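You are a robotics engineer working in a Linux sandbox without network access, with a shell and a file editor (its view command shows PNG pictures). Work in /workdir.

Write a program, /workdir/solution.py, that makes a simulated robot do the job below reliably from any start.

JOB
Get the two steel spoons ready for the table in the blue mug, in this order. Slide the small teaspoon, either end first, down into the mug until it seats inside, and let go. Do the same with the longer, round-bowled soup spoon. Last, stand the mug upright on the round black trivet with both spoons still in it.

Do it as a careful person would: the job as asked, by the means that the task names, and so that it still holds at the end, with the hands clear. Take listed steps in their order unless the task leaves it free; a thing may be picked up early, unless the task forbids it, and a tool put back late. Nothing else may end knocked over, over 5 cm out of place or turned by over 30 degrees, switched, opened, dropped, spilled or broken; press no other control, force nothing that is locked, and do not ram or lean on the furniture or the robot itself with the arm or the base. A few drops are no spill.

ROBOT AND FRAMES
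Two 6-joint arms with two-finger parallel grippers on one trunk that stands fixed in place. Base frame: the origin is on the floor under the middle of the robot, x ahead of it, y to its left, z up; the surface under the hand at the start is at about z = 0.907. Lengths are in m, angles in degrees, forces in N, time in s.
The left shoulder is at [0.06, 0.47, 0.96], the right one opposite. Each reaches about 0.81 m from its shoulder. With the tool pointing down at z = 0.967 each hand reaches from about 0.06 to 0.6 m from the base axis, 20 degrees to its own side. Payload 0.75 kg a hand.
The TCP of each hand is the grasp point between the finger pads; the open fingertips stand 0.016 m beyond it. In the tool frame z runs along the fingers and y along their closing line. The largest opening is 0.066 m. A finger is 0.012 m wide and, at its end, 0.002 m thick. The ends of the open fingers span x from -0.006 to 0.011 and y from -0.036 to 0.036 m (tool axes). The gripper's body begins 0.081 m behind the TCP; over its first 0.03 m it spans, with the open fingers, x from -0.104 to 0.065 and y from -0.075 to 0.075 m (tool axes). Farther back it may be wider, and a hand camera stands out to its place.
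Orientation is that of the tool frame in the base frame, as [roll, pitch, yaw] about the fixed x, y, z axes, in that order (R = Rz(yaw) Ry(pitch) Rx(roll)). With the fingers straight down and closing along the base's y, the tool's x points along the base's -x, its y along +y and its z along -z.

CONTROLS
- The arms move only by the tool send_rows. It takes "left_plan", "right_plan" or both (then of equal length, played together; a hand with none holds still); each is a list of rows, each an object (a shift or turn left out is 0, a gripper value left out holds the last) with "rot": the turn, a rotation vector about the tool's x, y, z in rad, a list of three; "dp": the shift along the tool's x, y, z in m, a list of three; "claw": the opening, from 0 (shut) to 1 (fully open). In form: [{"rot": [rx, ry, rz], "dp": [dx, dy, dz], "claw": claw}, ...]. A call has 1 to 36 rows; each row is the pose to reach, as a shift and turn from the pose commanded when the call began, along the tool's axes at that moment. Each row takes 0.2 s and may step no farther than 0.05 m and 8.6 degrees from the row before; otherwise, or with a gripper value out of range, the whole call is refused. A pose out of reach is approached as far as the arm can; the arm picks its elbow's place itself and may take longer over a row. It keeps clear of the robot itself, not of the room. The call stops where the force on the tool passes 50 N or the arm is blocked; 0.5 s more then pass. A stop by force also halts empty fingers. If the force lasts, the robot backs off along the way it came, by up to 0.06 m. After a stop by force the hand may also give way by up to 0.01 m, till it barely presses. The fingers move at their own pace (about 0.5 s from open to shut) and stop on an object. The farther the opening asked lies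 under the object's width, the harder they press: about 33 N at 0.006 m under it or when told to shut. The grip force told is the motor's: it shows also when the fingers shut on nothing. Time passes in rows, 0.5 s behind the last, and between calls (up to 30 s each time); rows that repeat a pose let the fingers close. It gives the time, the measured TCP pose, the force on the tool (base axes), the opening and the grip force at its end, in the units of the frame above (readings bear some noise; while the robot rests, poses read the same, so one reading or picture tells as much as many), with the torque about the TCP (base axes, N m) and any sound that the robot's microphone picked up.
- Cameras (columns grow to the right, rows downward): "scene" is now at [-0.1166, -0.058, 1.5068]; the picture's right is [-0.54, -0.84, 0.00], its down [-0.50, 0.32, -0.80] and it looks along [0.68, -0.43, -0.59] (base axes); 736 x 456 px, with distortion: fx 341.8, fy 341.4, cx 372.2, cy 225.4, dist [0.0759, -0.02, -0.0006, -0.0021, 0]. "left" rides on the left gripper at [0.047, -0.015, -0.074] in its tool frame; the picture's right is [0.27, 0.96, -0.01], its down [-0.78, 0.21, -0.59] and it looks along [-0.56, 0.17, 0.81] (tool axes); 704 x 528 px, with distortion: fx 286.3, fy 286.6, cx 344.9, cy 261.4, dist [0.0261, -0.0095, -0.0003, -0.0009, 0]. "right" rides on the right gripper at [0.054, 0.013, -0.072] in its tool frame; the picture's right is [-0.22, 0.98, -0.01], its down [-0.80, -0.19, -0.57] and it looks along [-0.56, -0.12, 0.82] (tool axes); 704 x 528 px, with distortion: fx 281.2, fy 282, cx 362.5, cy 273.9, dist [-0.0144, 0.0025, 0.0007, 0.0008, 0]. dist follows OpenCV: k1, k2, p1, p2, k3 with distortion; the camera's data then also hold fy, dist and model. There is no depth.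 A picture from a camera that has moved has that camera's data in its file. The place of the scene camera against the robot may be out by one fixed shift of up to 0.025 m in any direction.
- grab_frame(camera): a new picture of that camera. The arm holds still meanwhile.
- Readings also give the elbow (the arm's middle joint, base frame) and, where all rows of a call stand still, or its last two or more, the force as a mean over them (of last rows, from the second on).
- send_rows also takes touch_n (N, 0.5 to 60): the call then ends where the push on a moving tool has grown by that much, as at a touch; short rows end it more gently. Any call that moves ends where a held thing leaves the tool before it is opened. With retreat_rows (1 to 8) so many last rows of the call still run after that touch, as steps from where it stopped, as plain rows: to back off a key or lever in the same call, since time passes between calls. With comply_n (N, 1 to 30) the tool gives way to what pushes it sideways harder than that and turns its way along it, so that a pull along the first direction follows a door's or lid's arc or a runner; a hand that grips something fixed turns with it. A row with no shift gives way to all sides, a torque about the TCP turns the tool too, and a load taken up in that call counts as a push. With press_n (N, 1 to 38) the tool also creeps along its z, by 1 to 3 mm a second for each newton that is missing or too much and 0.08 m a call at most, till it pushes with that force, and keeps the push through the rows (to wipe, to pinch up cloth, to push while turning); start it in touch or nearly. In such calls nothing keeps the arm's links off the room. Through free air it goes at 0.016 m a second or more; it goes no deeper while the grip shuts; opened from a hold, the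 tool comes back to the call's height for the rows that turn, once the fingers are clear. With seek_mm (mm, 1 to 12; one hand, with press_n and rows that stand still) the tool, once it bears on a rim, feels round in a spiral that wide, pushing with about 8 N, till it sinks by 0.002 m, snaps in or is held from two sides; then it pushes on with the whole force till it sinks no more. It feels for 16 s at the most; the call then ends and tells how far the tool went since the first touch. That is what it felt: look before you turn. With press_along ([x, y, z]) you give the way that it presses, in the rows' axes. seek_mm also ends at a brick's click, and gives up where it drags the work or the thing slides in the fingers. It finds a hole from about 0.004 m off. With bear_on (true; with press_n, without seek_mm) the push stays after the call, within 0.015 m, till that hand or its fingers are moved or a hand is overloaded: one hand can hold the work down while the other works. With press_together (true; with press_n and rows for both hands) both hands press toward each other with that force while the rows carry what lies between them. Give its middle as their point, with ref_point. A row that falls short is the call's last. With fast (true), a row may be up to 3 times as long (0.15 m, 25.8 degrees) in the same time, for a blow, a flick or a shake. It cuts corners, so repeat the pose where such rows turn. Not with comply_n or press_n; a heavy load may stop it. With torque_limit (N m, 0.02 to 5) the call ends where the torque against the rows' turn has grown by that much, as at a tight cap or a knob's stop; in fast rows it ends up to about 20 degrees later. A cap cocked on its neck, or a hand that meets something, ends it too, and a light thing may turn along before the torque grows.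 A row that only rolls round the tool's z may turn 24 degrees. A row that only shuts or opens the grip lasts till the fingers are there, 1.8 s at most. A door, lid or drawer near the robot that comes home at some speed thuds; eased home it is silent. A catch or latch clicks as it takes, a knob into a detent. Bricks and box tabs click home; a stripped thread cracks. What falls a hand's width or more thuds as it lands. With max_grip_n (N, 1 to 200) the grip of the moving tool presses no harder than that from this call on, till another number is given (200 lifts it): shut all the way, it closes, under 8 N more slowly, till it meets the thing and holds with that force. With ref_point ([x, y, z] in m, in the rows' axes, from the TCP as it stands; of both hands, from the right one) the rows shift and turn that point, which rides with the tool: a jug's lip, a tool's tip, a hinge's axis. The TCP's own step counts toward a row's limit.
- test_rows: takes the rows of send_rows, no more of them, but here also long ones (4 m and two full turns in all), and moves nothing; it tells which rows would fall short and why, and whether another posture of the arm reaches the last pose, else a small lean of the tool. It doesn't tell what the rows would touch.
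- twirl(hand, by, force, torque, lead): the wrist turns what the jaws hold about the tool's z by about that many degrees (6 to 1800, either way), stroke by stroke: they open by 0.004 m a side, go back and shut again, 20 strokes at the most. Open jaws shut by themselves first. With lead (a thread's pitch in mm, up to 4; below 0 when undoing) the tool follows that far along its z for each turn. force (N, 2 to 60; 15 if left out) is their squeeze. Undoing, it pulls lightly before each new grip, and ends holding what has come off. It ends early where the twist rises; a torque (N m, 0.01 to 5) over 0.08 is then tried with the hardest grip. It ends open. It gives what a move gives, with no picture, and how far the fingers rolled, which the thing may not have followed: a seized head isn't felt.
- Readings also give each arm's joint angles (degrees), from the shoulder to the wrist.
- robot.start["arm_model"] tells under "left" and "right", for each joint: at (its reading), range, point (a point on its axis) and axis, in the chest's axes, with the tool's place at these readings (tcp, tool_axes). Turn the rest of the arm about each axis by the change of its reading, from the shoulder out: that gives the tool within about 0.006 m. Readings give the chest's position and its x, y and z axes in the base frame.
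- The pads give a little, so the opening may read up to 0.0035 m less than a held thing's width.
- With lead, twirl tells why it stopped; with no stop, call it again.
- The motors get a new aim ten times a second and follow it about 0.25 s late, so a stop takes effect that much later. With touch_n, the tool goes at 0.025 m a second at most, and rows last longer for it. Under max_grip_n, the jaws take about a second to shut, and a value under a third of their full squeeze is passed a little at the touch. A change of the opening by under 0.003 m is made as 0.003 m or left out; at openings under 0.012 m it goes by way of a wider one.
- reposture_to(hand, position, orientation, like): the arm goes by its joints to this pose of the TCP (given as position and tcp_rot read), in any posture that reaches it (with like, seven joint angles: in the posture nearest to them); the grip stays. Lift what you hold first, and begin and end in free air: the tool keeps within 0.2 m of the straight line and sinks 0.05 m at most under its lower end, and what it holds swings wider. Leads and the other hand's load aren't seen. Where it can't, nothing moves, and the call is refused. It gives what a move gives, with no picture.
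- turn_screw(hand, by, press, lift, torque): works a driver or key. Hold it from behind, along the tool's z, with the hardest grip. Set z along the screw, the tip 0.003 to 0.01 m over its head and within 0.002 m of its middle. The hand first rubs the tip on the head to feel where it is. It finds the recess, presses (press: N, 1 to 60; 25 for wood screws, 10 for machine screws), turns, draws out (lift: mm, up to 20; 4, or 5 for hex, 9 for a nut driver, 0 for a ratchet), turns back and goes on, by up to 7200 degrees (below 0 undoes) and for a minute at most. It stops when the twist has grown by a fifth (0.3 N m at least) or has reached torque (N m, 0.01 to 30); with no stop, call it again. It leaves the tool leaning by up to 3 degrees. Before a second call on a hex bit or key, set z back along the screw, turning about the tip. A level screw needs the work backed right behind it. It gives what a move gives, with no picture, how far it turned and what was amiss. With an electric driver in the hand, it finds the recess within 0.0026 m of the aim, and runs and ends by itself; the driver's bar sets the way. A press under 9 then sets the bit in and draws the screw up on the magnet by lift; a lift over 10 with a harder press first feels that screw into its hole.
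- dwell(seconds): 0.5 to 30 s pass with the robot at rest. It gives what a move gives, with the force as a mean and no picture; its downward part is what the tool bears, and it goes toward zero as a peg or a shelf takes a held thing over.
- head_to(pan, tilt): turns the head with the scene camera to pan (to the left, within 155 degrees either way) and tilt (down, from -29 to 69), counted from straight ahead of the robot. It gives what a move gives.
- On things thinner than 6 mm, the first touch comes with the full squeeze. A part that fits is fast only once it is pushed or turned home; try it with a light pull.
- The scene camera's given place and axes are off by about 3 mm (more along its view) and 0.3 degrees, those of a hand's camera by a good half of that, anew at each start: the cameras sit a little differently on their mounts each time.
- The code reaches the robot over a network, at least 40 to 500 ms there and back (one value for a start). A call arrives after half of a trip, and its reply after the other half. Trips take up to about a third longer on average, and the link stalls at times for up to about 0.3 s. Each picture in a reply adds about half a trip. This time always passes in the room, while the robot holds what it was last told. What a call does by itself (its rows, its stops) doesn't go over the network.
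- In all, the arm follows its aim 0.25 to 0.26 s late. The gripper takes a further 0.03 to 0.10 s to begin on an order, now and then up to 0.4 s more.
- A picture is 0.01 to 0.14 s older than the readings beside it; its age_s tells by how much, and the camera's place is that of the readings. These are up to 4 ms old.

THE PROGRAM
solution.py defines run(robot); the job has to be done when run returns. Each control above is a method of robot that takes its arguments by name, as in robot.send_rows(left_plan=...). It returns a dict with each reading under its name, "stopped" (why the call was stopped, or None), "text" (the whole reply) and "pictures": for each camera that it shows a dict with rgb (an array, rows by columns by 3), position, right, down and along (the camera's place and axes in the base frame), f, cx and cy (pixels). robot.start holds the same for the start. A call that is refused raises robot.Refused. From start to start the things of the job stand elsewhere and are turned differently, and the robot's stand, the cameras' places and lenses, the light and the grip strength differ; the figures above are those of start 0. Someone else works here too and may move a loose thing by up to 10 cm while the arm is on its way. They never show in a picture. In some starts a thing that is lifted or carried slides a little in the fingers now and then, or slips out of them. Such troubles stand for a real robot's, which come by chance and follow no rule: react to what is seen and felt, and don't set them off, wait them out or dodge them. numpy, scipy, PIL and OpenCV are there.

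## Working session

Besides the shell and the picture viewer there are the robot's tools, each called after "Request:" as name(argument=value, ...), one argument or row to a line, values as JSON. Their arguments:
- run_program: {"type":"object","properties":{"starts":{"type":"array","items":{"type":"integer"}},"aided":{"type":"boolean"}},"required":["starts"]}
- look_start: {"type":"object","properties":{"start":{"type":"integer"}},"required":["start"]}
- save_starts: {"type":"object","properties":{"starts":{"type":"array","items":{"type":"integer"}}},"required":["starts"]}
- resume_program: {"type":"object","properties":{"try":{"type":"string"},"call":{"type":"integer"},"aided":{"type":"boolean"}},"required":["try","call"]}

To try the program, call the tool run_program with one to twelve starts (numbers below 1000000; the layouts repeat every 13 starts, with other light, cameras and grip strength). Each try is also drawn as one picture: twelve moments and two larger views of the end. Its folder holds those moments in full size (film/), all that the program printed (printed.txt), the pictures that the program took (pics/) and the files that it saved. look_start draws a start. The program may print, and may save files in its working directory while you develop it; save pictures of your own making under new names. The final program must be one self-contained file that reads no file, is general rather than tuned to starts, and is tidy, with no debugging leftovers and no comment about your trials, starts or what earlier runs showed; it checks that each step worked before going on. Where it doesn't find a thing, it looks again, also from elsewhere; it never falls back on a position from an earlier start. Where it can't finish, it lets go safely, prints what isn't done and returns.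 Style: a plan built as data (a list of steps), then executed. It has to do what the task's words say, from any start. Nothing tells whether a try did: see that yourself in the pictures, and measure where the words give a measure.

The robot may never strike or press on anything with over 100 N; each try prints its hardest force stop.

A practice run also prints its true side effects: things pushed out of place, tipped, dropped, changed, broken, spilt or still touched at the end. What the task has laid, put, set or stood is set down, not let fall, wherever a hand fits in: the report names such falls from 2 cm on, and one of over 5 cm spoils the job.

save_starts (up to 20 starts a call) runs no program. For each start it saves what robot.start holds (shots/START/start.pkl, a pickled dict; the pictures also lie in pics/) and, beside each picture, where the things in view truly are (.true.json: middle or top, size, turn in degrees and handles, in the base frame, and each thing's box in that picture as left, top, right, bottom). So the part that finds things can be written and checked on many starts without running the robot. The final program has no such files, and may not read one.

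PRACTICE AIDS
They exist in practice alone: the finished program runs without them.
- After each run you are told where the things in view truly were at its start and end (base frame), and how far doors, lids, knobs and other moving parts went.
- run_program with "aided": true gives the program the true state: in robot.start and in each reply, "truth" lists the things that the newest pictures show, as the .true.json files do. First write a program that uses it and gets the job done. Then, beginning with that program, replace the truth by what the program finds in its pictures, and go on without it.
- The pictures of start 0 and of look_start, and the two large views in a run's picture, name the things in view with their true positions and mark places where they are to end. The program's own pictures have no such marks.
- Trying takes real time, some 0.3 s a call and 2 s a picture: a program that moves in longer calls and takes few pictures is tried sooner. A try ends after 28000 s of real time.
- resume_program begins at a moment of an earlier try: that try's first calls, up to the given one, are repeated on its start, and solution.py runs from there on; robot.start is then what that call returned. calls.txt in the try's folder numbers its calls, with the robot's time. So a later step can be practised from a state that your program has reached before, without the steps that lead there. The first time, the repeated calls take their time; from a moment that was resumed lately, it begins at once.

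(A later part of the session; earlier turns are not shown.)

```bash
cd /workdir; cat src/00_head.py src/10_kin.py src/20_arm.py src/30_view.py
```

```text
"""Put the teaspoon, then the soup spoon, into the blue mug and stand the mug on the trivet.

Lengths are in metres and angles in radians; places are in the base frame unless a name says otherwise.
"""
from dataclasses import dataclass, field, replace
from itertools import combinations, product

import cv2
import numpy as np
from scipy import ndimage
from scipy.optimize import least_squares, minimize
from scipy.spatial.transform import Rotation

DEG = np.pi / 180
UP = np.array([0.0, 0.0, 1.0])


class Trouble(Exception):
    """A step did not work; the message says what was seen or felt."""


# ---------------------------------------------------------------------------------------------- geometry

SIDE = {"left": 1.0, "right": -1.0}
UPPER_ARM, ELBOW_SET = np.hypot(0.06, 0.3), np.arctan2(0.06, 0.3)
FOREARM, HAND, FINGERTIP = 0.3, 0.2, 0.016
FULL_OPENING = 0.066
JOINT_MIN = np.array([-100, -95, 24, -165, 10, -170]) * DEG
JOINT_MAX = np.array([100, 67, 160, 165, 123, 170]) * DEG


def turn(axis, angle):
    """Rotation matrices about the x, y or z axis, for one angle or an array of them."""
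    angle = np.asarray(angle, float)
    k = "xyz".index(axis)
    i, j = (k + 1) % 3, (k + 2) % 3
    matrix = np.zeros(angle.shape + (3, 3))
    matrix[..., k, k] = 1
    matrix[..., i, i] = matrix[..., j, j] = np.cos(angle)
    matrix[..., j, i] = np.sin(angle)
    matrix[..., i, j] = -np.sin(angle)
    return matrix


def inverse(rot):
    return np.swapaxes(rot, -1, -2)


def rotated(rot, vector):
    return (rot @ np.asarray(vector, float)[..., None])[..., 0]


def carried(place, rot, points):
    """Where points given in a pose's own axes are, for one pose or an array of them."""
    return place[..., None, :] + points @ inverse(rot)


def length(vector):
    return np.linalg.norm(vector, axis=-1)


def unit(vector):
    return vector / np.maximum(length(vector), 1e-9)[..., None]


def heading(angle):
    """The level unit vector at this angle from the x axis."""
    return np.stack([np.cos(angle), np.sin(angle), np.zeros(np.shape(angle))], axis=-1)


def bearing(vector):
    return np.arctan2(vector[..., 1], vector[..., 0])


def wrapped(angle):
    return (angle + np.pi) % (2 * np.pi) - np.pi


def angle_between(rot_a, rot_b):
    return np.arccos(np.clip(((rot_a * rot_b).sum(axis=(-1, -2)) - 1) / 2, -1, 1))


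def at_height(point, z):
    return np.array([point[0], point[1], z])


def every_mix(*choices):
    """All combinations of the choices, as one flat array for each."""
    return [grid.ravel() for grid in np.meshgrid(*choices, indexing="ij")]


def tool_axes(azimuth, tilt, roll=0.0):
    """The tool pointing `tilt` away from straight down, toward `azimuth`, rolled about its own z."""
    return turn("z", azimuth) @ turn("y", np.pi - tilt) @ turn("z", roll)


def shoulder(hand):
    return np.array([0.06, 0.47 * SIDE[hand], 0.96])


def nearer_hand(point):
    return min(SIDE, key=lambda hand: length(shoulder(hand) - point))


def elbow(hand, joints):
    return shoulder(hand) + UPPER_ARM * (turn("z", joints[..., 0]) @ turn("y", joints[..., 1] + ELBOW_SET))[..., 2]


def forward(hand, joints):
    """TCP place and tool axes for six joint angles."""
    forearm = turn("z", joints[..., 0]) @ turn("y", joints[..., 1] + joints[..., 2])
    rot = forearm @ turn("z", joints[..., 3]) @ turn("y", joints[..., 4]) @ turn("z", joints[..., 5])
    return elbow(hand, joints) + FOREARM * forearm[..., 2] + HAND * rot[..., 2], rot


def backward(hand, place, rot):
    """Joint angles for a pose, elbow up and wrist bent down. Out of reach, the elbow comes out straight."""
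    wrist = place - HAND * rot[..., 2] - shoulder(hand)
    span = np.clip(length(wrist), 0.05, UPPER_ARM + FOREARM - 1e-6)
    lean = np.arctan2(length(wrist[..., :2]), wrist[..., 2])
    upper = lean - np.arccos((UPPER_ARM**2 + span**2 - FOREARM**2) / (2 * UPPER_ARM * span)) - ELBOW_SET
    lower = lean + np.arccos((FOREARM**2 + span**2 - UPPER_ARM**2) / (2 * FOREARM * span))
    rest = inverse(turn("z", bearing(wrist)) @ turn("y", lower)) @ rot
    return np.stack([bearing(wrist), upper, lower - upper, bearing(rest[..., 2]),
                     np.arccos(np.clip(rest[..., 2, 2], -1, 1)), np.arctan2(rest[..., 2, 1], -rest[..., 2, 0])], axis=-1)


# ---------------------------------------------------------------------------------------------- moving an arm

class Link:
    """The robot together with its newest readings."""

    def __init__(self, robot):
        self.robot = robot
        self.readings = dict(robot.start)

    def call(self, control, **arguments):
        try:
            reply = getattr(self.robot, control)(**arguments)
        except self.robot.Refused as refusal:
            raise Trouble(f"{control} was refused: {refusal}") from refusal
        self.readings.update(reply)
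        return reply


class Arm:
    """One arm, moved by true poses: the readings are corrected by the joints' offsets.

    `load` is the thing in the fingers and the grip on it, if they hold one. `lag` is how far friction keeps the
    shoulder under its command: it sinks with no lag, and rises with one that grows with the reach.
    """

    RISING_LAG_PER_METRE = 4.6 * DEG

    def __init__(self, link, hand):
        self.link, self.hand = link, hand
        self.offsets = np.zeros(6)
        self.commanded_rot = self.read_pose()[1]
        self.load = None
        self.lag = 0.0

    def read_pose(self):
        readings = self.link.readings
        rot = Rotation.from_euler("xyz", readings[self.hand + "_tcp_rot"], degrees=True).as_matrix()
        return np.array(readings[self.hand + "_position"], float), rot

    @property
    def joints(self):
        return backward(self.hand, *self.read_pose()) + self.offsets

    @property
    def pose(self):
        return forward(self.hand, self.joints)

    @property
    def opening(self):
        return self.link.readings[self.hand + "_grip_width"]

    @property
    def upward_force(self):
        return self.link.readings[self.hand + "_contact_force"][2]

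    def send(self, rows):
        stopped = self.link.call("send_rows", **{self.hand + "_plan": rows})["stopped"]
        self.commanded_rot = self.commanded_rot @ Rotation.from_rotvec(rows[-1].get("rot", np.zeros(3))).as_matrix()
        if stopped or angle_between(self.commanded_rot, self.read_pose()[1]) > 12 * DEG:
            self.commanded_rot = self.read_pose()[1]
        if stopped:
            self.lag = 0.0
            if "left the tool" in stopped:
                self.load = None
            raise Trouble(stopped)

    def rising_lag(self, joints):
        place, rot = forward(self.hand, joints)
        return self.RISING_LAG_PER_METRE * length((place - HAND * rot[:, 2] - shoulder(self.hand))[:2])

    def follow(self, path, speed=0.15):
        """Follow a dense path of joint angles, easing in and out, and making up for the arm's sag and lag."""
        places, rots = forward(self.hand, path)
        effort = np.maximum(length(np.diff(places, axis=0)) / (0.2 * speed),
                            angle_between(rots[:-1], rots[1:]) / min(7 * DEG, speed))
        effort = np.r_[0, np.cumsum(effort + 1e-9)]
        count = int(np.ceil(1.5 * effort[-1]))
        share = np.arange(count + 1) / count
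        stations = np.stack([np.interp(effort[-1] * share**2 * (3 - 2 * share), effort, joint) for joint in path.T], axis=-1)
        lags = [self.lag]
        for sinking, joints in zip(np.diff(stations[:, 1]), stations[1:]):
            change = np.clip(-2 * sinking, -0.7 * DEG, 0.7 * DEG)
            lags.append(np.clip(lags[-1] + change, 0, max(lags[-1], self.rising_lag(joints))))
        stations[:, 1] -= lags
        places, rots = forward(self.hand, stations - self.offsets)
        sag = self.commanded_rot @ rots[0].T
        for part in np.array_split(np.arange(1, count + 1), int(np.ceil(count / 36))):
            axes = self.commanded_rot
            shifts = (places[part] - places[part[0] - 1]) @ axes
            turns = Rotation.from_matrix(axes.T @ sag @ rots[part]).as_rotvec()
            self.send([{"dp": dp.tolist(), "rot": rv.tolist()} for dp, rv in zip(shifts, turns)])
        self.lag = np.clip(self.joints[1] - stations[-1, 1], 0, self.rising_lag(self.joints))

    def slide(self, place, rot=None, speed=0.08):
        """Go to a pose along a straight line."""
        here, axes = self.pose
        swing = Rotation.from_matrix(np.eye(3) if rot is None else rot @ axes.T).as_rotvec()
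        share = np.linspace(0, 1, 21)[:, None]
        rots = Rotation.from_rotvec(share * swing).as_matrix() @ axes
        self.follow(backward(self.hand, here + share * (place - here), rots), speed)

    def settle(self, place, rot, within=0.002, speed=0.08, tries=5):
        """Go to a pose and correct what the soft joints leave over."""
        for _ in range(tries):
            here, axes = self.pose
            if length(here - place) < within and angle_between(axes, rot) < within / 0.15:
                return
            self.slide(place, rot, speed)

    def creep(self, place, rot=None, step=0.012):
        """Go along a straight line in short steps, each of which corrects the one before."""
        start, axes = self.pose
        for share in np.linspace(0, 1, int(np.ceil(length(place - start) / step)) + 1)[1:]:
            station = start + share * (place - start)
            self.slide(station, axes if rot is None else rot)
            if length(self.pose[0] - station) > 0.02 + step:
                raise Trouble("something holds the hand back")

    def sink(self, place, rot, below, above, step=0.003, patience=3):
        """Go down in short steps till something holds the hand up, which is awaited from `above` to `below` a place.

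        Higher up, a short halt is put down to the joints' friction.
        """
        push = 0.0
        while (height := self.pose[0][2]) > place[2] - below:
            self.slide(at_height((place + self.pose[0]) / 2, height - step), rot)
            push = np.clip(push + step - 3 * (height - self.pose[0][2]), 0, push + step)
            enough = (patience - 0.7 + 5 * (height > place[2] + above)) * step
            if push > enough or (push > step / 2 and self.upward_force > 13):
                return

    def ease_off(self, force):
        """Lessen the push on what the hand rests on, till the force reads this little or the hand begins to rise."""
        rest = self.pose[0]
        for _ in range(12):
            height = self.pose[0][2]
            if self.upward_force <= force or height > rest[2] + 0.0003:
                return
            rest[2] = min(rest[2], height)
            self.slide(at_height(rest, height + np.clip((self.upward_force - force) / 3000, 0.0015, 0.003)))

    def set_jaws(self, opening):
        self.send([{"claw": float(min(opening / FULL_OPENING, 1.0))}] * 3)

    def let_go(self, opening):
        self.load = None
        self.set_jaws(opening)


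# ---------------------------------------------------------------------------------------------- pictures

class View:
    """A picture with its camera's lens, place and axes, and a mask of what the robot's fingers leave free."""

    def __init__(self, picture):
        self.rgb = np.asarray(picture["rgb"])
        self.place = np.array(picture["position"], float)
        self.axes = np.column_stack([picture["right"], picture["down"], picture["along"]])
        self.focal = np.array([picture["f"], picture.get("fy", picture["f"])], float)
        self.middle = np.array([picture["cx"], picture["cy"]], float)
        self.distortion = np.array(picture.get("dist", np.zeros(5)), float)
        self.free = np.ones(self.rgb.shape[:2], np.uint8)

    @property
    def grey(self):
        return self.rgb.mean(axis=2, dtype=np.float32)

    def pixels(self, points):
        """Where points show in the picture; those behind the camera land far outside it."""
        local = (points - self.place) @ self.axes
        x, y = np.moveaxis(np.clip(local[..., :2] / np.maximum(local[..., 2:], 1e-6), -20, 20), -1, 0)
        k1, k2, p1, p2, k3 = self.distortion
        square = np.minimum(x * x + y * y, 3.5)
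        radial = 1 + square * (k1 + square * (k2 + square * k3)) + 2 * (p1 * y + p2 * x)
        return np.stack([x * radial + p2 * square, y * radial + p1 * square], axis=-1) * self.focal + self.middle

    def local_rays(self, pixels):
        """Unit rays through pixels, in the camera's own axes."""
        lens = np.array([[self.focal[0], 0, self.middle[0]], [0, self.focal[1], self.middle[1]], [0, 0, 1]])
        flat = cv2.undistortPoints(np.array(pixels, float).reshape(-1, 1, 2), lens, self.distortion)[:, 0]
        return unit(np.column_stack([flat, np.ones(len(flat))]))

    def on_level(self, pixels, z):
        """The points at height z that show at these pixels."""
        rays = self.local_rays(pixels) @ self.axes.T
        return self.place + rays * ((z - self.place[2]) / np.minimum(rays[:, 2:], -1e-3))

    def at(self, image, points):
        """The values of an image of this view where the points show."""
        return sampled(image, self.pixels(points))

    def sees(self, points):
        return self.at(self.free, points) > 0.99

    def pixel_size(self, point):
        return length(point - self.place) / self.focal[0]


def sampled(image, pixels):
    """Interpolated values of an image at an array of pixels; zero outside it."""
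    flat = pixels.reshape(-1, 2).astype(np.float32)
    rows = np.resize(flat, (len(flat) // 1024 + 1, 1024, 2))
    values = cv2.remap(np.asarray(image, np.float32), rows, None, cv2.INTER_LINEAR)
    return values.reshape((-1,) + image.shape[2:])[:len(flat)].reshape(pixels.shape[:-1] + image.shape[2:])


def blurred(image, sigma):
    return cv2.GaussianBlur(image.astype(np.float32), (0, 0), sigma)


def disc(radius):
    size = 2 * int(round(radius)) + 1
    return cv2.getStructuringElement(cv2.MORPH_ELLIPSE, (size, size))


def level_grid(low, high, cell, z):
    """Points of a level grid between two corners, indexed by x, then y."""
    x, y = np.meshgrid(np.arange(low[0], high[0], cell), np.arange(low[1], high[1], cell), indexing="ij")
    return np.stack([x, y, np.full(x.shape, z)], axis=-1)


class HandCamera:
    """The camera on an arm's gripper."""

    FINGER_HULL = np.array([[0.008, -0.001, 0.018], [-0.007, -0.001, 0.018], [0.008, 0.004, 0.018], [0.026, -0.001, -0.045],
                            [-0.03, -0.001, -0.066], [0.028, 0.03, -0.045], [0.028, 0.12, -0.045], [-0.03, 0.12, -0.066]])

    def __init__(self, arm):
        self.arm = arm
        view = View(arm.link.robot.start["pictures"][arm.hand])
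        place, rot = arm.read_pose()
        self.mount_place, self.mount_axes = (view.place - place) @ rot, rot.T @ view.axes

    def pose(self, joints):
        place, rot = forward(self.arm.hand, joints)
        return place + rot @ self.mount_place, rot @ self.mount_axes

    def look(self):
        return self.view_of(self.arm.link.call("grab_frame", camera=self.arm.hand)["pictures"][self.arm.hand])

    def view_of(self, picture):
        view = View(picture)
        rot = view.axes @ self.mount_axes.T
        place = view.place - rot @ self.mount_place
        view.read_joints = backward(self.arm.hand, place, rot)
        for side in (-1, 1):
            hull = (self.FINGER_HULL + [0, self.arm.opening / 2, 0]) * [1, side, 1]
            cv2.fillConvexPoly(view.free, cv2.convexHull(view.pixels(place + hull @ rot.T).astype(np.int32)), 0)
        view.place, view.axes = self.pose(view.read_joints + self.arm.offsets)
        return view

    def calibrate(self, views):
        """Find the joints' offsets with which the rays to features seen in two views meet, and correct the views."""
        first, second, rays_first, rays_second = shared_features(views)
        if len(set(zip(first, second))) < len(views):
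            raise Trouble(f"the {self.arm.hand} camera's pictures have too little in common to calibrate the arm")
        read = np.array([view.read_joints for view in views])
        read_places = forward(self.arm.hand, read)[0]
        usual_offsets = np.array([1.0, 1.0, 1.0, 3.0, 2.0, 4.0]) * DEG
        usual_play = np.r_[[0.0015] * 3, [0.2 * DEG] * 3]

        def poses(unknowns):
            places, axes = self.pose(read + unknowns[:6] * usual_offsets)
            play = unknowns[6:].reshape(-1, 6) * usual_play
            return places + play[:, :3], Rotation.from_rotvec(play[:, 3:]).as_matrix() @ axes

        def misfit(unknowns, noise):
            places, axes = poses(unknowns)
            base = unit(places[second] - places[first])
            ray_a, ray_b = rotated(axes[first], rays_first), rotated(axes[second], rays_second)
            across_a, across_b = np.cross(base, ray_a), np.cross(base, ray_b)
            gap = (across_a * ray_b).sum(axis=1) / np.hypot(length(across_a), length(across_b)) / noise
            tcp_error = forward(self.arm.hand, read + unknowns[:6] * usual_offsets)[0] - read_places
            return np.r_[tempered(gap), unknowns, tcp_error.mean(axis=0) / 0.003]

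        unknowns = np.zeros(6 + 6 * len(views))
        for noise in (0.03, 0.01, 0.003):
            unknowns = least_squares(misfit, unknowns, args=(noise,), max_nfev=12).x
        self.arm.offsets = unknowns[:6] * usual_offsets
        for view, place, axes in zip(views, *poses(unknowns)):
            view.place, view.axes = place, axes


def tempered(misfit):
    """Misfits scaled so that least squares gives little weight to those well over one."""
    return np.sign(misfit) * np.sqrt(np.log1p(misfit**2))


def shared_features(views):
    """Features matched between pairs of views: both views' numbers and both local rays of each."""
    sift, matcher = cv2.SIFT_create(1200, contrastThreshold=0.02, enable_precise_upscale=True), cv2.BFMatcher()
    found = []
    for view in views:
        evened = (255 * (view.grey / 255)**0.7).astype(np.uint8)
        spots, marks = sift.detectAndCompute(evened, cv2.erode(view.free, disc(6)))
        found.append((view.local_rays([spot.pt for spot in spots]), np.sqrt(marks)) if len(spots) > 10 else None)
    rows = [np.zeros((0, 8))]
    for i, j in combinations([k for k, features in enumerate(found) if features], 2):
        pairs = [(best.queryIdx, best.trainIdx) for best, other in matcher.knnMatch(found[i][1], found[j][1], k=2)
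                 if best.distance < 0.78 * other.distance]
        if len(pairs) < 12:
            continue
        ray_a, ray_b = found[i][0][[a for a, _ in pairs]], found[j][0][[b for _, b in pairs]]
        _, agree = cv2.findEssentialMat(ray_a[:, :2] / ray_a[:, 2:], ray_b[:, :2] / ray_b[:, 2:], np.eye(3),
                                        cv2.RANSAC, 0.999, 0.005)
        if agree is not None and agree.sum() >= 12:
            rows.append(np.column_stack([np.full(len(pairs), i), np.full(len(pairs), j), ray_a, ray_b])[agree[:, 0] > 0])
    rows = np.vstack(rows)
    return rows[:, 0].astype(int), rows[:, 1].astype(int), rows[:, 2:5], rows[:, 5:]
```

```bash
cd /workdir; cat src/40_mug.py src/45_counter.py
```

```text
# ---------------------------------------------------------------------------------------------- finding the mug

WORK_LOW, WORK_HIGH = np.array([0.18, -0.72]), np.array([0.92, 0.72])


@dataclass
class Mug:
    foot: np.ndarray
    radius: float = 0.039
    height: float = 0.096
    handle: float = 0.0

    WALL = 0.006
    FLOOR = 0.007

    @property
    def mouth(self):
        return self.foot + self.height * UP


def blueness(view):
    """From 0 to 1: how much each pixel looks like blue glaze."""
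    red, _, blue = cv2.split(blurred(view.rgb, 0.8))
    return np.clip(((blue - red) / (blue + red + 15) - 0.12) / 0.3, 0, 1)


def seen_mean(values, seen, unseen=0.0):
    """The mean along the last axis of what is seen; it goes toward `unseen` where hardly anything is."""
    prior = 0.05 * values.shape[-1]
    return ((values * seen).sum(axis=-1) + prior * unseen) / (seen.sum(axis=-1) + prior)


def find_mug(view, like, low=WORK_LOW, high=WORK_HIGH):
    """The mug between two corners, as a blue wall under a pale mouth; `like` gives its size and level."""
    feet = level_grid(low, high, 0.008, like.foot[2]).reshape(-1, 1, 3)
    facing = bearing(view.place - feet)
    angles, levels = every_mix(np.linspace(-1, 1, 7), np.linspace(0.15, 0.88, 5))
    wall = feet + like.radius * heading(facing + angles) + (like.height * levels)[:, None] * UP
    mouth = feet + like.height * UP + 0.7 * like.radius * heading(np.arange(10) * np.pi / 5)
    angles, levels = every_mix([-np.pi / 2, np.pi / 2], np.linspace(0.1, 0.9, 5))
    beside = feet + 1.3 * like.radius * heading(facing + angles) + (like.height * levels)[:, None] * UP
    blue = blueness(view)
    in_wall, in_mouth, in_beside = (seen_mean(view.at(blue, part), view.sees(part), unseen)
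                                    for part, unseen in ((wall, 0), (mouth, 0.3), (beside, 0.3)))
    score = in_wall - in_mouth - 0.5 * in_beside
    if score.max() < 0.4:
        return None
    return replace(like, foot=feet[score.argmax(), 0])


def mug_outline(mug, view):
    """Points on the rim, the flanks and the foot as the view shows them, with the outline's direction at each."""
    to_camera = view.place - mug.foot
    facing, half = bearing(to_camera), np.arccos(min(mug.radius / length(to_camera[:2]), 1))
    round_rim = np.arange(40) * np.pi / 20
    flanks, levels = every_mix([-1, 1], np.linspace(0.15, 0.85, 8))
    round_foot = facing + half * np.linspace(-0.75, 0.75, 12)
    points = np.vstack([mug.mouth - 0.001 * UP + (mug.radius - 0.0005) * heading(round_rim),
                        mug.foot + mug.radius * heading(facing + flanks * half) + (mug.height * levels)[:, None] * UP,
                        mug.foot + 0.004 * UP + (mug.radius - 0.001) * heading(round_foot)])
    along = np.vstack([heading(round_rim + np.pi / 2), flanks[:, None] * UP, heading(round_foot + np.pi / 2)])
    return points, along, np.arange(len(points)) < len(round_rim)


def mug_edges(mug, view, reach):
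    """The picture's edge nearest to each outline point: its pixel, its normal and whether there is one."""
    points, along, on_rim = mug_outline(mug, view)
    pixels = view.pixels(points)
    normals = unit(view.pixels(points + 0.001 * along) - pixels)[:, ::-1] * [-1, 1]
    span = max(reach / view.pixel_size(mug.mouth), 2.5)
    steps = np.arange(-span, span + 0.1, 0.25)
    across = pixels[:, None] + steps[:, None] * normals[:, None]
    colours = sampled(view.rgb, across)
    profile = np.where(on_rim[:, None], colours[..., 0], colours[..., 2] - colours[..., 0])
    drop = -4 * ndimage.gaussian_filter1d(profile, 3, axis=1, order=1, mode="nearest")
    best = (drop * (1 - 0.4 * (steps / span)**2)).argmax(axis=1)
    rows = np.arange(len(points))
    return across[rows, best], normals, (drop[rows, best] > 2.5) & (sampled(view.free, across).min(axis=1) > 0.99)


def fit_mug(views, mug, level_doubt=0.0001, size_doubt=0.0001, within=0.002):
    """The mug whose outline best matches the views, or None if too little of it does."""
    first = np.r_[mug.foot, mug.radius, mug.height]
    doubt = np.array([0.03, 0.03, level_doubt, size_doubt / 2, size_doubt])

    def shaped(unknowns):
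        values = first + unknowns * doubt
        return replace(mug, foot=values[:3], radius=values[3], height=values[4])

    def gaps(unknowns, edges):
        return np.concatenate([((view.pixels(mug_outline(shaped(unknowns), view)[0]) - pixels) * normals).sum(axis=1)[found]
                               * min(view.pixel_size(mug.mouth), 0.0015)
                               for view, (pixels, normals, found) in zip(views, edges)])

    unknowns = np.zeros(5)
    for reach in (0.016, 0.01, 0.006, 0.004):
        edges = [mug_edges(shaped(unknowns), view, reach) for view in views]
        unknowns = least_squares(lambda x: np.r_[tempered(gaps(x, edges) / (reach / 3)), 0.7 * x], unknowns, max_nfev=8).x
    matching = abs(gaps(unknowns, edges)) < within
    return shaped(unknowns) if matching.sum() >= 24 and matching.mean() > 0.55 else None


def sighted_mug(view, known, reach, **doubts):
    """The mug as one view shows it within `reach` of where it was known to be, or None."""
    rough = find_mug(view, known, known.foot[:2] - reach, known.foot[:2] + reach)
    return rough and fit_mug([view], rough, **doubts)


def measure_mug(views, rough):
    """The mug's place, level and size as many views show it together, or None if they hardly do."""
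    sightings = [(view, sighted_mug(view, rough, 0.06, size_doubt=0.008)) for view in views]
    feet = [seen.foot for _, seen in sightings if seen]
    if len(feet) < 4:
        return None
    mug = replace(rough, foot=np.median(feet, axis=0))
    agreeing = [view for view, seen in sightings if seen and length(seen.foot - mug.foot) < 0.03]
    return fit_mug(agreeing, mug, 0.012, 0.008, 0.004) if len(agreeing) >= 4 else None


def mug_sag(before, now, mug):
    """How far the held mug has slid down in the fingers between two views of that hand's camera."""
    angles, levels = every_mix(np.linspace(-0.7, 0.7, 15), np.linspace(0.3, 1.3, 41))
    wall = mug.foot + mug.radius * heading(bearing(before.place - mug.foot) + angles) + (mug.height * levels)[:, None] * UP
    sags = np.arange(0, 0.032, 0.002)
    sunk = wall - sags[:, None, None] * UP
    change = abs(before.at(blueness(now), sunk) - before.at(blueness(before), wall))
    return sags[seen_mean(change, before.sees(sunk) & before.sees(wall), 0.3).argmin()]


def beside_mug(view, mug):
    """The mask of what the view shows apart from the mug's body."""
    body = mug_outline(replace(mug, radius=mug.radius + 0.004), view)[0]
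    return cv2.fillConvexPoly(view.free.copy(), cv2.convexHull(view.pixels(body).astype(np.int32)), 0)


def find_handle(view, mug):
    """How well each of 72 directions of the mug's handle explains the blue beside the mug's body."""
    arc = np.linspace(-1.1, 1.1, 11)
    points = (mug.foot + heading(np.arange(72) * 5 * DEG)[:, None] * (mug.radius * (1 + 0.83 * np.cos(arc)))[:, None]
              + (mug.height * (0.55 + 0.33 * np.sin(arc)))[:, None] * UP)
    red, _, blue = cv2.split(blurred(view.rgb, 0.8))
    tint = view.at((blue - red) / (blue + red + 15), points)
    shown = view.at(beside_mug(view, mug), points) > 0.99
    if not shown.any():
        return np.zeros(72)
    return (np.clip((tint - np.median(tint[shown]) - 0.1) / 0.1, -1, 1) * shown).sum(axis=1)


def find_new_handle(before, after, rise):
    """How clearly, and toward which bearing, a spoon's handle has come to stand out of the mug by `rise`.

    `before` and `after` pair each of the same cameras' views with the mug as it shows there.
    """
    leans, sways, slants = every_mix(np.arange(90) * 4 * DEG, np.arange(-45, 46, 9) * DEG, np.arange(14, 42, 3) * DEG)
    shafts = np.linspace(rise - 0.045, rise, 16)[:, None] * (UP + np.tan(slants)[:, None] * heading(leans + sways))[:, None]

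    def streaks(view, mug, aside=0.0):
        pixels = view.pixels(mug.mouth + (mug.radius - Mug.WALL) * heading(leans)[:, None] + shafts)
        across = unit(pixels[:, -1:] - pixels[:, :1])[..., ::-1] * [-1, 1] / view.pixel_size(mug.mouth)
        light = blurred(np.log(view.grey + 8), 0.8)
        left, middle, right = (sampled(light, pixels + (aside + side) * across) for side in (-0.008, 0, 0.008))
        return np.clip((abs(2 * middle - left - right) - abs(left - right)) / 0.3, 0, 1)

    gains = [(streaks(*new) - np.max([streaks(*old, aside) for aside in (-0.002, 0, 0.002)], axis=0)).mean(axis=1)
             for old, new in zip(before, after) if old[1] and new[1]]
    gain = np.mean(gains or [0 * leans], axis=0)
    return gain.max(), wrapped(leans[gain.argmax()])


# ---------------------------------------------------------------------------------------------- the counter

def bare_counter(view, level):
    """The mask of pixels that show the bare counter top: wide, even patches of the work area's usual colour."""
    light = np.log(blurred(view.rgb, 1.2) + 12)
    middle = level_grid((0.36, -0.3), (0.62, 0.3), 0.01, level)
    middle = middle[view.sees(middle)]
    if len(middle) < 50:
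        return np.zeros_like(view.free)
    shade = light - np.median(view.at(light, middle), axis=0)
    grey = shade.mean(axis=2)
    slope = np.hypot(*np.gradient(grey))
    busy = (abs(grey) > 0.6) | (np.ptp(shade, axis=2) > 0.25) | (slope > 0.022 + 2 * np.median(view.at(slope, middle)))
    busy = cv2.morphologyEx(busy.astype(np.uint8), cv2.MORPH_CLOSE, disc(3))
    specks = ndimage.label(busy)[0]
    patches = ndimage.label(((busy == 0) | (np.bincount(specks.ravel())[specks] < 60)) & (view.free > 0))[0]
    column, row = view.pixels(middle).astype(int).T
    common = np.nonzero(np.bincount(patches[row, column]) > 0.04 * len(middle))[0]
    return np.isin(patches, common[common > 0]).astype(np.float32)


class Counter:
    """The counter's level and front edge, and the room that the other things on it take up."""

    LOW, HIGH, CELL, TALLEST = np.array([0.1, -1.0]), np.array([1.05, 1.0]), 0.01, 0.32

    def __init__(self, views, level, movable):
        """Carve the room above the counter wherever the views see bare counter through it.

        `movable` lists the places and radii of the job's own things, which are left out.
        """
        self.level = level
        ground = level_grid(self.LOW, self.HIGH, self.CELL, level)
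        rises = np.arange(0, 0.5, self.CELL)
        room = ground[:, :, None] + (rises[rises < self.TALLEST, None] + 0.005) * UP
        bare, seen = 0, 0
        for view in views:
            pixels = view.pixels(room)
            bare, seen = bare + sampled(bare_counter(view, level), pixels), seen + sampled(view.free, pixels)
        empty = bare > np.maximum(0.25 * seen, 0.5)
        facing = abs(ground[0, :, 1]) < 0.4
        self.front = np.median(ground[empty[:, facing, 0].argmax(axis=0), 0, 0])
        heights = np.cumprod(~empty, axis=2).sum(axis=2) * self.CELL
        heights[(heights < 0.035) | (ground[..., 0] < self.front + 0.025)] = 0
        for place, radius in movable:
            heights[length((ground - place)[..., :2]) < radius] = 0
        self.distances = (ndimage.distance_transform_edt(rises >= heights[..., None]) - 0.5) * self.CELL

    def clutter_gap(self, points):
        cells = (points - np.r_[self.LOW, self.level]) / self.CELL
        return ndimage.map_coordinates(self.distances, np.moveaxis(cells, -1, 0), order=1, mode="nearest")
```

```bash
cd /workdir; cat src/50_flat.py
```

```text
# ---------------------------------------------------------------------------------------------- finding flat things

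class TopView:
    """A view redrawn from straight above on a level plane, as the logarithm of its brightness."""

    def __init__(self, view, low, high, cell, z):
        self.eye, self.low, self.cell, self.z = view.place, low, cell, z
        self.points = level_grid(low, high, cell, z)
        self.grain = max(view.pixel_size(self.points.mean(axis=(0, 1))), cell)
        self.seen = view.sees(self.points).astype(np.float32)
        self.light = np.log(view.at(blurred(view.grey, 0.5), self.points) + 8)

    def at(self, image, points):
        on_plane = self.eye + (points - self.eye) * (self.z - self.eye[2]) / (points[..., 2:] - self.eye[2])
        return sampled(image, ((on_plane[..., :2] - self.low) / self.cell)[..., ::-1])

    def smoothed(self, image, weight, width):
        return blurred(image * weight, width / self.cell) / (blurred(weight, width / self.cell) + 1e-6)

    def gleam(self):
        """From 0 to 1: how much brighter each spot is than the counter around it."""
        even = np.where(self.seen > 0, self.smoothed(self.light, self.seen, 0.004), 9).astype(np.float32)
        floor = cv2.morphologyEx(even, cv2.MORPH_OPEN, disc(0.033 / self.cell))
        counter = self.smoothed(self.light, self.seen * (even < floor + 0.3), 0.015)
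        excess = ((np.exp(self.light - np.maximum(counter, floor)) - 1.1) * self.seen).astype(np.float32)
        return np.clip(excess / np.clip(0.7 * cv2.dilate(excess, disc(2 * self.grain / self.cell)), 0.5, 2), 0, 1)


def peaks(score, spacing, count):
    """Indices of the highest local maxima of a map."""
    rows, columns = np.nonzero((score == ndimage.maximum_filter(score, spacing)) & (score > 0))
    order = np.argsort(-score[rows, columns])[:count]
    return rows[order], columns[order]


def climbed(score, start, steps, rounds=20):
    """The parameters near `start` with the highest score, by a narrowing random search. `score` takes many at once."""
    chance = np.random.default_rng(0)
    best, top = np.array(start, float), -np.inf
    for shrink in np.geomspace(1, 0.08, rounds):
        trials = np.vstack([best, best + shrink * np.array(steps) * chance.standard_normal((60, len(best)))])
        scores = score(trials)
        best, top = trials[scores.argmax()], scores.max()
    return best, top


@dataclass(frozen=True)
class SpoonKind:
    """A spoon's usual length, and its bowl's length and width as shares of that. Face down, it is still the same kind."""
    name: str
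    usual_length: float
    bowl_length: float
    bowl_width: float
    face_down: bool = field(default=False, compare=False)

    def rise(self, back):
        """Height of the lying spoon's edge `back` from its tip, both as shares of its length."""
        along_handle = (back - self.bowl_length) / (1 - self.bowl_length)
        face_up = np.interp(along_handle, [0, 0.12, 0.3, 0.55, 0.8], [0.076, 0.095, 0.076, 0.043, 0.006])
        return np.maximum(0.08 + 0.068 * back - face_up, 0.025) if self.face_down else face_up

    def bowl(self, grown=0.0):
        """Points round the bowl, `grown` out from its edge, as (back, aside) in shares of the length."""
        angle = np.linspace(0.55, 2 * np.pi - 0.55, 20)
        return np.column_stack([self.bowl_length / 2 + (self.bowl_length / 2 + grown) * np.cos(angle),
                                (self.bowl_width / 2 + grown) * np.sin(angle)])

    def handle(self, side, grown=0.0):
        """Points along the handle: `side` is 0 in its middle and -1 or 1 on its edges."""
        back = np.linspace(self.bowl_length + 0.06, 0.96, 21)
        return np.column_stack([back, side * (np.interp(back, [0.48, 0.87], [0.018, 0.033]) + grown)])

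    def outline(self):
        end = [(0.985, -0.024), (0.997, -0.012), (1, 0), (0.997, 0.012), (0.985, 0.024)]
        return np.vstack([self.bowl(), self.handle(-1), end, self.handle(1)[::-1]])

    def solid(self, shape):
        """Points of a shape from the spot under the tip, with x toward the tip and z up, in shares of the length."""
        back, aside = np.asarray(shape, float).T
        return np.column_stack([-back, aside, self.rise(back)])


TEASPOON = SpoonKind("teaspoon", 0.139, 0.32, 0.205)
SOUP_SPOON = SpoonKind("soup spoon", 0.177, 0.27, 0.257)
SPOONS = (TEASPOON, SOUP_SPOON)


@dataclass
class Spoon:
    """A lying spoon: `tip` is on the surface under the bowl's end, and `yaw` points from the handle to the bowl."""
    kind: SpoonKind
    tip: np.ndarray
    yaw: float
    length: float
    likeness: float = 0.0

    def under(self, back):
        return self.tip - back * heading(self.yaw)

    @property
    def middle(self):
        return self.under(self.length / 2)

    def coincides(self, other):
        return length(self.middle - other.middle) < 0.05 and abs(np.sin(self.yaw - other.yaw)) < 0.35


class SpoonFinder:
    """Matches the shape of a lying spoon to what gleams on the counter between two corners of a view.

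    A pose is the x and y of the bowl's middle, the yaw and the length.
    """

    def __init__(self, view, level, low, high, cell):
        self.view, self.level = view, level
        self.top = TopView(view, low, high, cell, level + 0.009)
        self.gleam = self.top.gleam()
        self.slopes = np.dstack(np.gradient(blurred(np.log(view.grey + 8), 1.5))[::-1])

    def points(self, kind, poses, shape):
        bowls = np.column_stack([poses[:, :2], np.full(len(poses), self.level)])
        return carried(bowls, turn("z", poses[:, 2]), poses[:, 3, None, None] * (kind.solid(shape) + [kind.bowl_length / 2, 0, 0]))

    def likeness(self, kind, poses, slack=0.0):
        """How well spoons at these poses match, to within `slack`; 1 at best."""
        top, margin = self.top, (0.001 + 1.5 * self.top.grain + slack) / kind.usual_length
        inside, outside = cv2.dilate(self.gleam, disc(slack / top.cell)), self.gleam

        def lit(image, shape, parts=1):
            points = self.points(kind, poses, shape).reshape(len(poses), parts, -1, 3)
            return seen_mean(top.at(image, points), top.at(top.seen, points) > 0.99, 0.4 if image is inside else 0.1)

        stem = (lit(inside, kind.handle(-0.5), 3) + lit(inside, kind.handle(0.5), 3)) / 2 - np.maximum(
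            lit(outside, kind.handle(-1, margin), 3), lit(outside, kind.handle(1, margin), 3))
        bowl = (lit(inside, np.vstack([kind.bowl(-0.012), kind.bowl(-0.04)]))
                - lit(outside, np.vstack([kind.bowl(0.6 * margin), kind.bowl(margin + 0.02)])))
        end = (lit(inside, [(1 - margin * k, 0) for k in (0.3, 0.8, 1.5)])
               - lit(outside, [(1 + margin * k, 0) for k in (0.3, 0.8, 1.5)]))
        odd_size = np.maximum(abs(poses[:, 3] / kind.usual_length - 1) - 0.1, 0)
        return (0.35 * stem.mean(axis=1) + 0.35 * bowl[:, 0] + 0.1 * end[:, 0]
                + 0.2 * np.hstack([stem, bowl]).min(axis=1) - 3 * odd_size)

    def sharpness(self, kind, poses):
        """How well the outlines of spoons at these poses follow the picture's edges; 1 at best."""
        pixels = self.view.pixels(self.points(kind, poses, kind.outline()))
        along, slope = unit(np.gradient(pixels, axis=1)), sampled(self.slopes, pixels)
        inward = slope[..., 0] * along[..., 1] - slope[..., 1] * along[..., 0]
        edge = (np.maximum(inward, -0.3 * inward) - abs((slope * along).sum(axis=-1))) / (length(slope) + 0.04)
        return seen_mean(edge, sampled(self.view.free, pixels) > 0.99)

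    def spoon(self, kind, pose, likeness):
        x, y, yaw, size = pose
        return Spoon(kind, np.array([x, y, self.level]) + size * kind.bowl_length / 2 * heading(yaw), wrapped(yaw), size, likeness)

    def fitted(self, kind, pose):
        """The spoon that matches best near a pose; it is taken to lie face down only if that matches clearly better."""
        steps, turned_over = [0.004, 0.004, 0.05, 0.008], replace(kind, face_down=True)
        pose, likeness = climbed(lambda poses: self.likeness(kind, poses), pose, steps)
        if likeness > 0.4:
            other_pose, other_likeness = climbed(lambda poses: self.likeness(turned_over, poses) - 0.05, pose, steps)
            if other_likeness > likeness:
                return self.spoon(turned_over, other_pose, other_likeness)
        return self.spoon(kind, pose, likeness)

    def candidates(self):
        """Everything that may be a spoon and has bare counter beside its handle."""
        top = self.top
        bare = self.view.at(bare_counter(self.view, self.level), top.points)
        blobs = (top.smoothed(self.gleam, top.seen, 0.011) - top.smoothed(self.gleam, top.seen, 0.028) - 0.05) * top.seen
        bowls = top.points[peaks(blobs * (blurred(bare, 0.04 / top.cell) > 0.25), int(0.02 / top.cell), 40)]
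        which, yaws = every_mix(np.arange(len(bowls)), np.arange(120) * 3 * DEG)
        found = []
        for kind in SPOONS if len(bowls) else ():
            poses = np.column_stack([bowls[which, :2], yaws, np.full(len(yaws), kind.usual_length)])
            beside = top.at(bare, self.points(kind, poses, np.vstack([kind.handle(-1, 0.13), kind.handle(1, 0.13)])))
            scores = (self.likeness(kind, poses, 0.005) * (beside.mean(axis=1) > 0.35)).reshape(len(bowls), -1)
            found += [self.fitted(kind, poses[k * 120 + scores[k].argmax()])
                      for k in np.argsort(-scores.max(axis=1))[:4] if scores[k].max() > 0.35]
        return found


def find_spoons(views, level, in_mug, also_seen=()):
    """The lying spoons, by kind, that best explain what the views show and what has just been seen in others.

    It takes a very good match to find one of the kinds that were put into the mug.
    """
    def worth(spoons):
        if len(spoons) == 2 and spoons[0].coincides(spoons[1]):
            return 0
        return sum(spoon.likeness - (0.78 if spoon.kind in in_mug else 0.45) for spoon in spoons)

    found = [spoon for view in views for spoon in SpoonFinder(view, level, WORK_LOW, WORK_HIGH, 0.0018).candidates()]
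    choices = [[None] + [spoon for spoon in [*found, *also_seen] if spoon.kind == kind and spoon.likeness > 0.6] for kind in SPOONS]
    return {spoon.kind: spoon for spoon in max((list(filter(None, pair)) for pair in product(*choices)), key=worth)}


def refit_spoon(view, spoon):
    """The spoon as a view from close by shows it, near where it was known to lie."""
    kind = spoon.kind
    finder = SpoonFinder(view, spoon.tip[2], spoon.middle[:2] - 0.15, spoon.middle[:2] + 0.15, 0.001)
    known = np.r_[spoon.under(spoon.length * kind.bowl_length / 2)[:2], spoon.yaw, spoon.length]

    def score(poses, slack=0.0):
        return ((finder.likeness(kind, poses, slack) + (0 if slack else 2 * finder.sharpness(kind, poses))) / 2
                - 0.01 * (((poses - known) / [0.012, 0.012, 0.1, 1])**2).sum(axis=1))

    rough, _ = climbed(lambda poses: score(poses, 0.004), known, [0.012, 0.012, 0.1, 0])
    fits = [climbed(score, pose, [0.003, 0.003, 0.03, 0]) for pose in (known, rough, rough + [0, 0, 0.04, 0], rough - [0, 0, 0.04, 0])]
    return finder.spoon(kind, *max(fits, key=lambda fit: fit[1]))


def new_gleam(before, now, mug):
    """From 0 to 1: where something small and bright has come into a still camera's view, near the mug."""
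    pixel = now.pixel_size(mug.mouth)
    old, new = blurred(before.grey, 0.7) + 10, blurred(now.grey, 0.7) + 10
    dull = np.maximum(cv2.dilate(old, disc(1)) * np.median(new / old), cv2.morphologyEx(new, cv2.MORPH_OPEN, disc(0.014 / pixel)))
    return blurred(np.clip((new / dull - 1.15) / 0.6, 0, 1) * beside_mug(now, mug), 0.003 / pixel)


def slipped_grip(spoon, grip, rot, watching):
    """The grip as it now is, if the held spoon's bowl gleams clearly elsewhere than this grip puts it, else None.

    `watching` lists views, each with its new gleam and the TCP's place as that camera would have it.
    """
    droops, skews, slides = every_mix(np.arange(-16, 75 - grip.tilt / DEG, 2) * DEG, np.arange(-12, 13, 3) * DEG, np.arange(-6, 5) * 0.005)
    kind, trials = spoon.kind, replace(grip, back=grip.back + slides, tilt=grip.tilt + droops, skew=skews)
    hollow = np.column_stack([kind.solid(kind.bowl(-0.06))[:, :2], np.full(20, 0.045)])
    bowl = np.vstack([kind.solid(kind.bowl(-0.015)), hollow, kind.solid(kind.handle(0)[:8])])
    points = trials.in_hand(spoon, bowl)
    scores = sum(view.at(gleam, place + points @ rot.T).mean(axis=1) for view, gleam, place in watching)
    scores = scores * (1 - (skews / (22 * DEG))**2 - abs(slides) / 0.2 - abs(droops) / (300 * DEG))
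    unshifted, best = length((points - grip.in_hand(spoon, bowl)).mean(axis=1)) < 0.008, scores.argmax()
    note('in hand', scores[best], scores[unshifted].max(), droops[best] / DEG, skews[best] / DEG, slides[best])  #DEV
    if scores[best] < max(0.15, 1.4 * scores[unshifted].max()):
        return None
    return replace(grip, back=grip.back + 0.7 * slides[best], tilt=trials.tilt[best], skew=skews[best])


@dataclass
class Trivet:
    top: np.ndarray
    radius: float
    likeness: float = 0.0

    HEIGHT = 0.018


def trivet_pattern(radius, yaw, cell):
    """A ring with seven bars from above: iron light, gaps dark."""
    half = int(1.15 * radius / cell)
    x, y = np.mgrid[-half:half + 1, -half:half + 1] * cell
    out = np.hypot(x, y) / radius
    bars = np.cos(2 * np.pi * (x * np.cos(yaw) + y * np.sin(yaw)) / (0.225 * radius))
    return blurred(np.where(out < 0.89, bars - 0.3, 0.6 * (out < 1)), 0.7)


def find_trivet(view, level, low=WORK_LOW, high=WORK_HIGH):
    """The trivet between two corners."""
    top = TopView(view, low - 0.11, high + 0.11, 0.0025, level + Trivet.HEIGHT)
    if top.seen.sum() < 1000:
        return None
    pale = top.light > np.percentile(top.light[top.seen > 0], 35) + 0.8
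    dark = top.seen * (cv2.dilate(pale.astype(np.uint8), disc(3)) == 0)
    relief = (np.clip(top.light - top.smoothed(top.light, dark, 0.025), -0.25, 0.25) * dark).astype(np.float32)
    best = Trivet(None, 0.0)
    for radius in np.arange(0.076, 0.106, 0.003):
        area = np.ones_like(trivet_pattern(radius, 0, top.cell))
        strength = np.sqrt(np.maximum(cv2.matchTemplate(relief**2, area, cv2.TM_CCORR), 0) + 0.002 * area.size)
        for yaw in np.arange(36) * 5 * DEG:
            pattern = trivet_pattern(radius, yaw, top.cell)
            score = cv2.matchTemplate(relief, pattern / np.linalg.norm(pattern), cv2.TM_CCORR) / strength
            if score.max() > best.likeness:
                row, column = np.array(np.unravel_index(score.argmax(), score.shape)) + len(pattern) // 2
                best = Trivet(top.points[row, column], radius, score.max())
    return best if best.likeness > 0.35 else None
```

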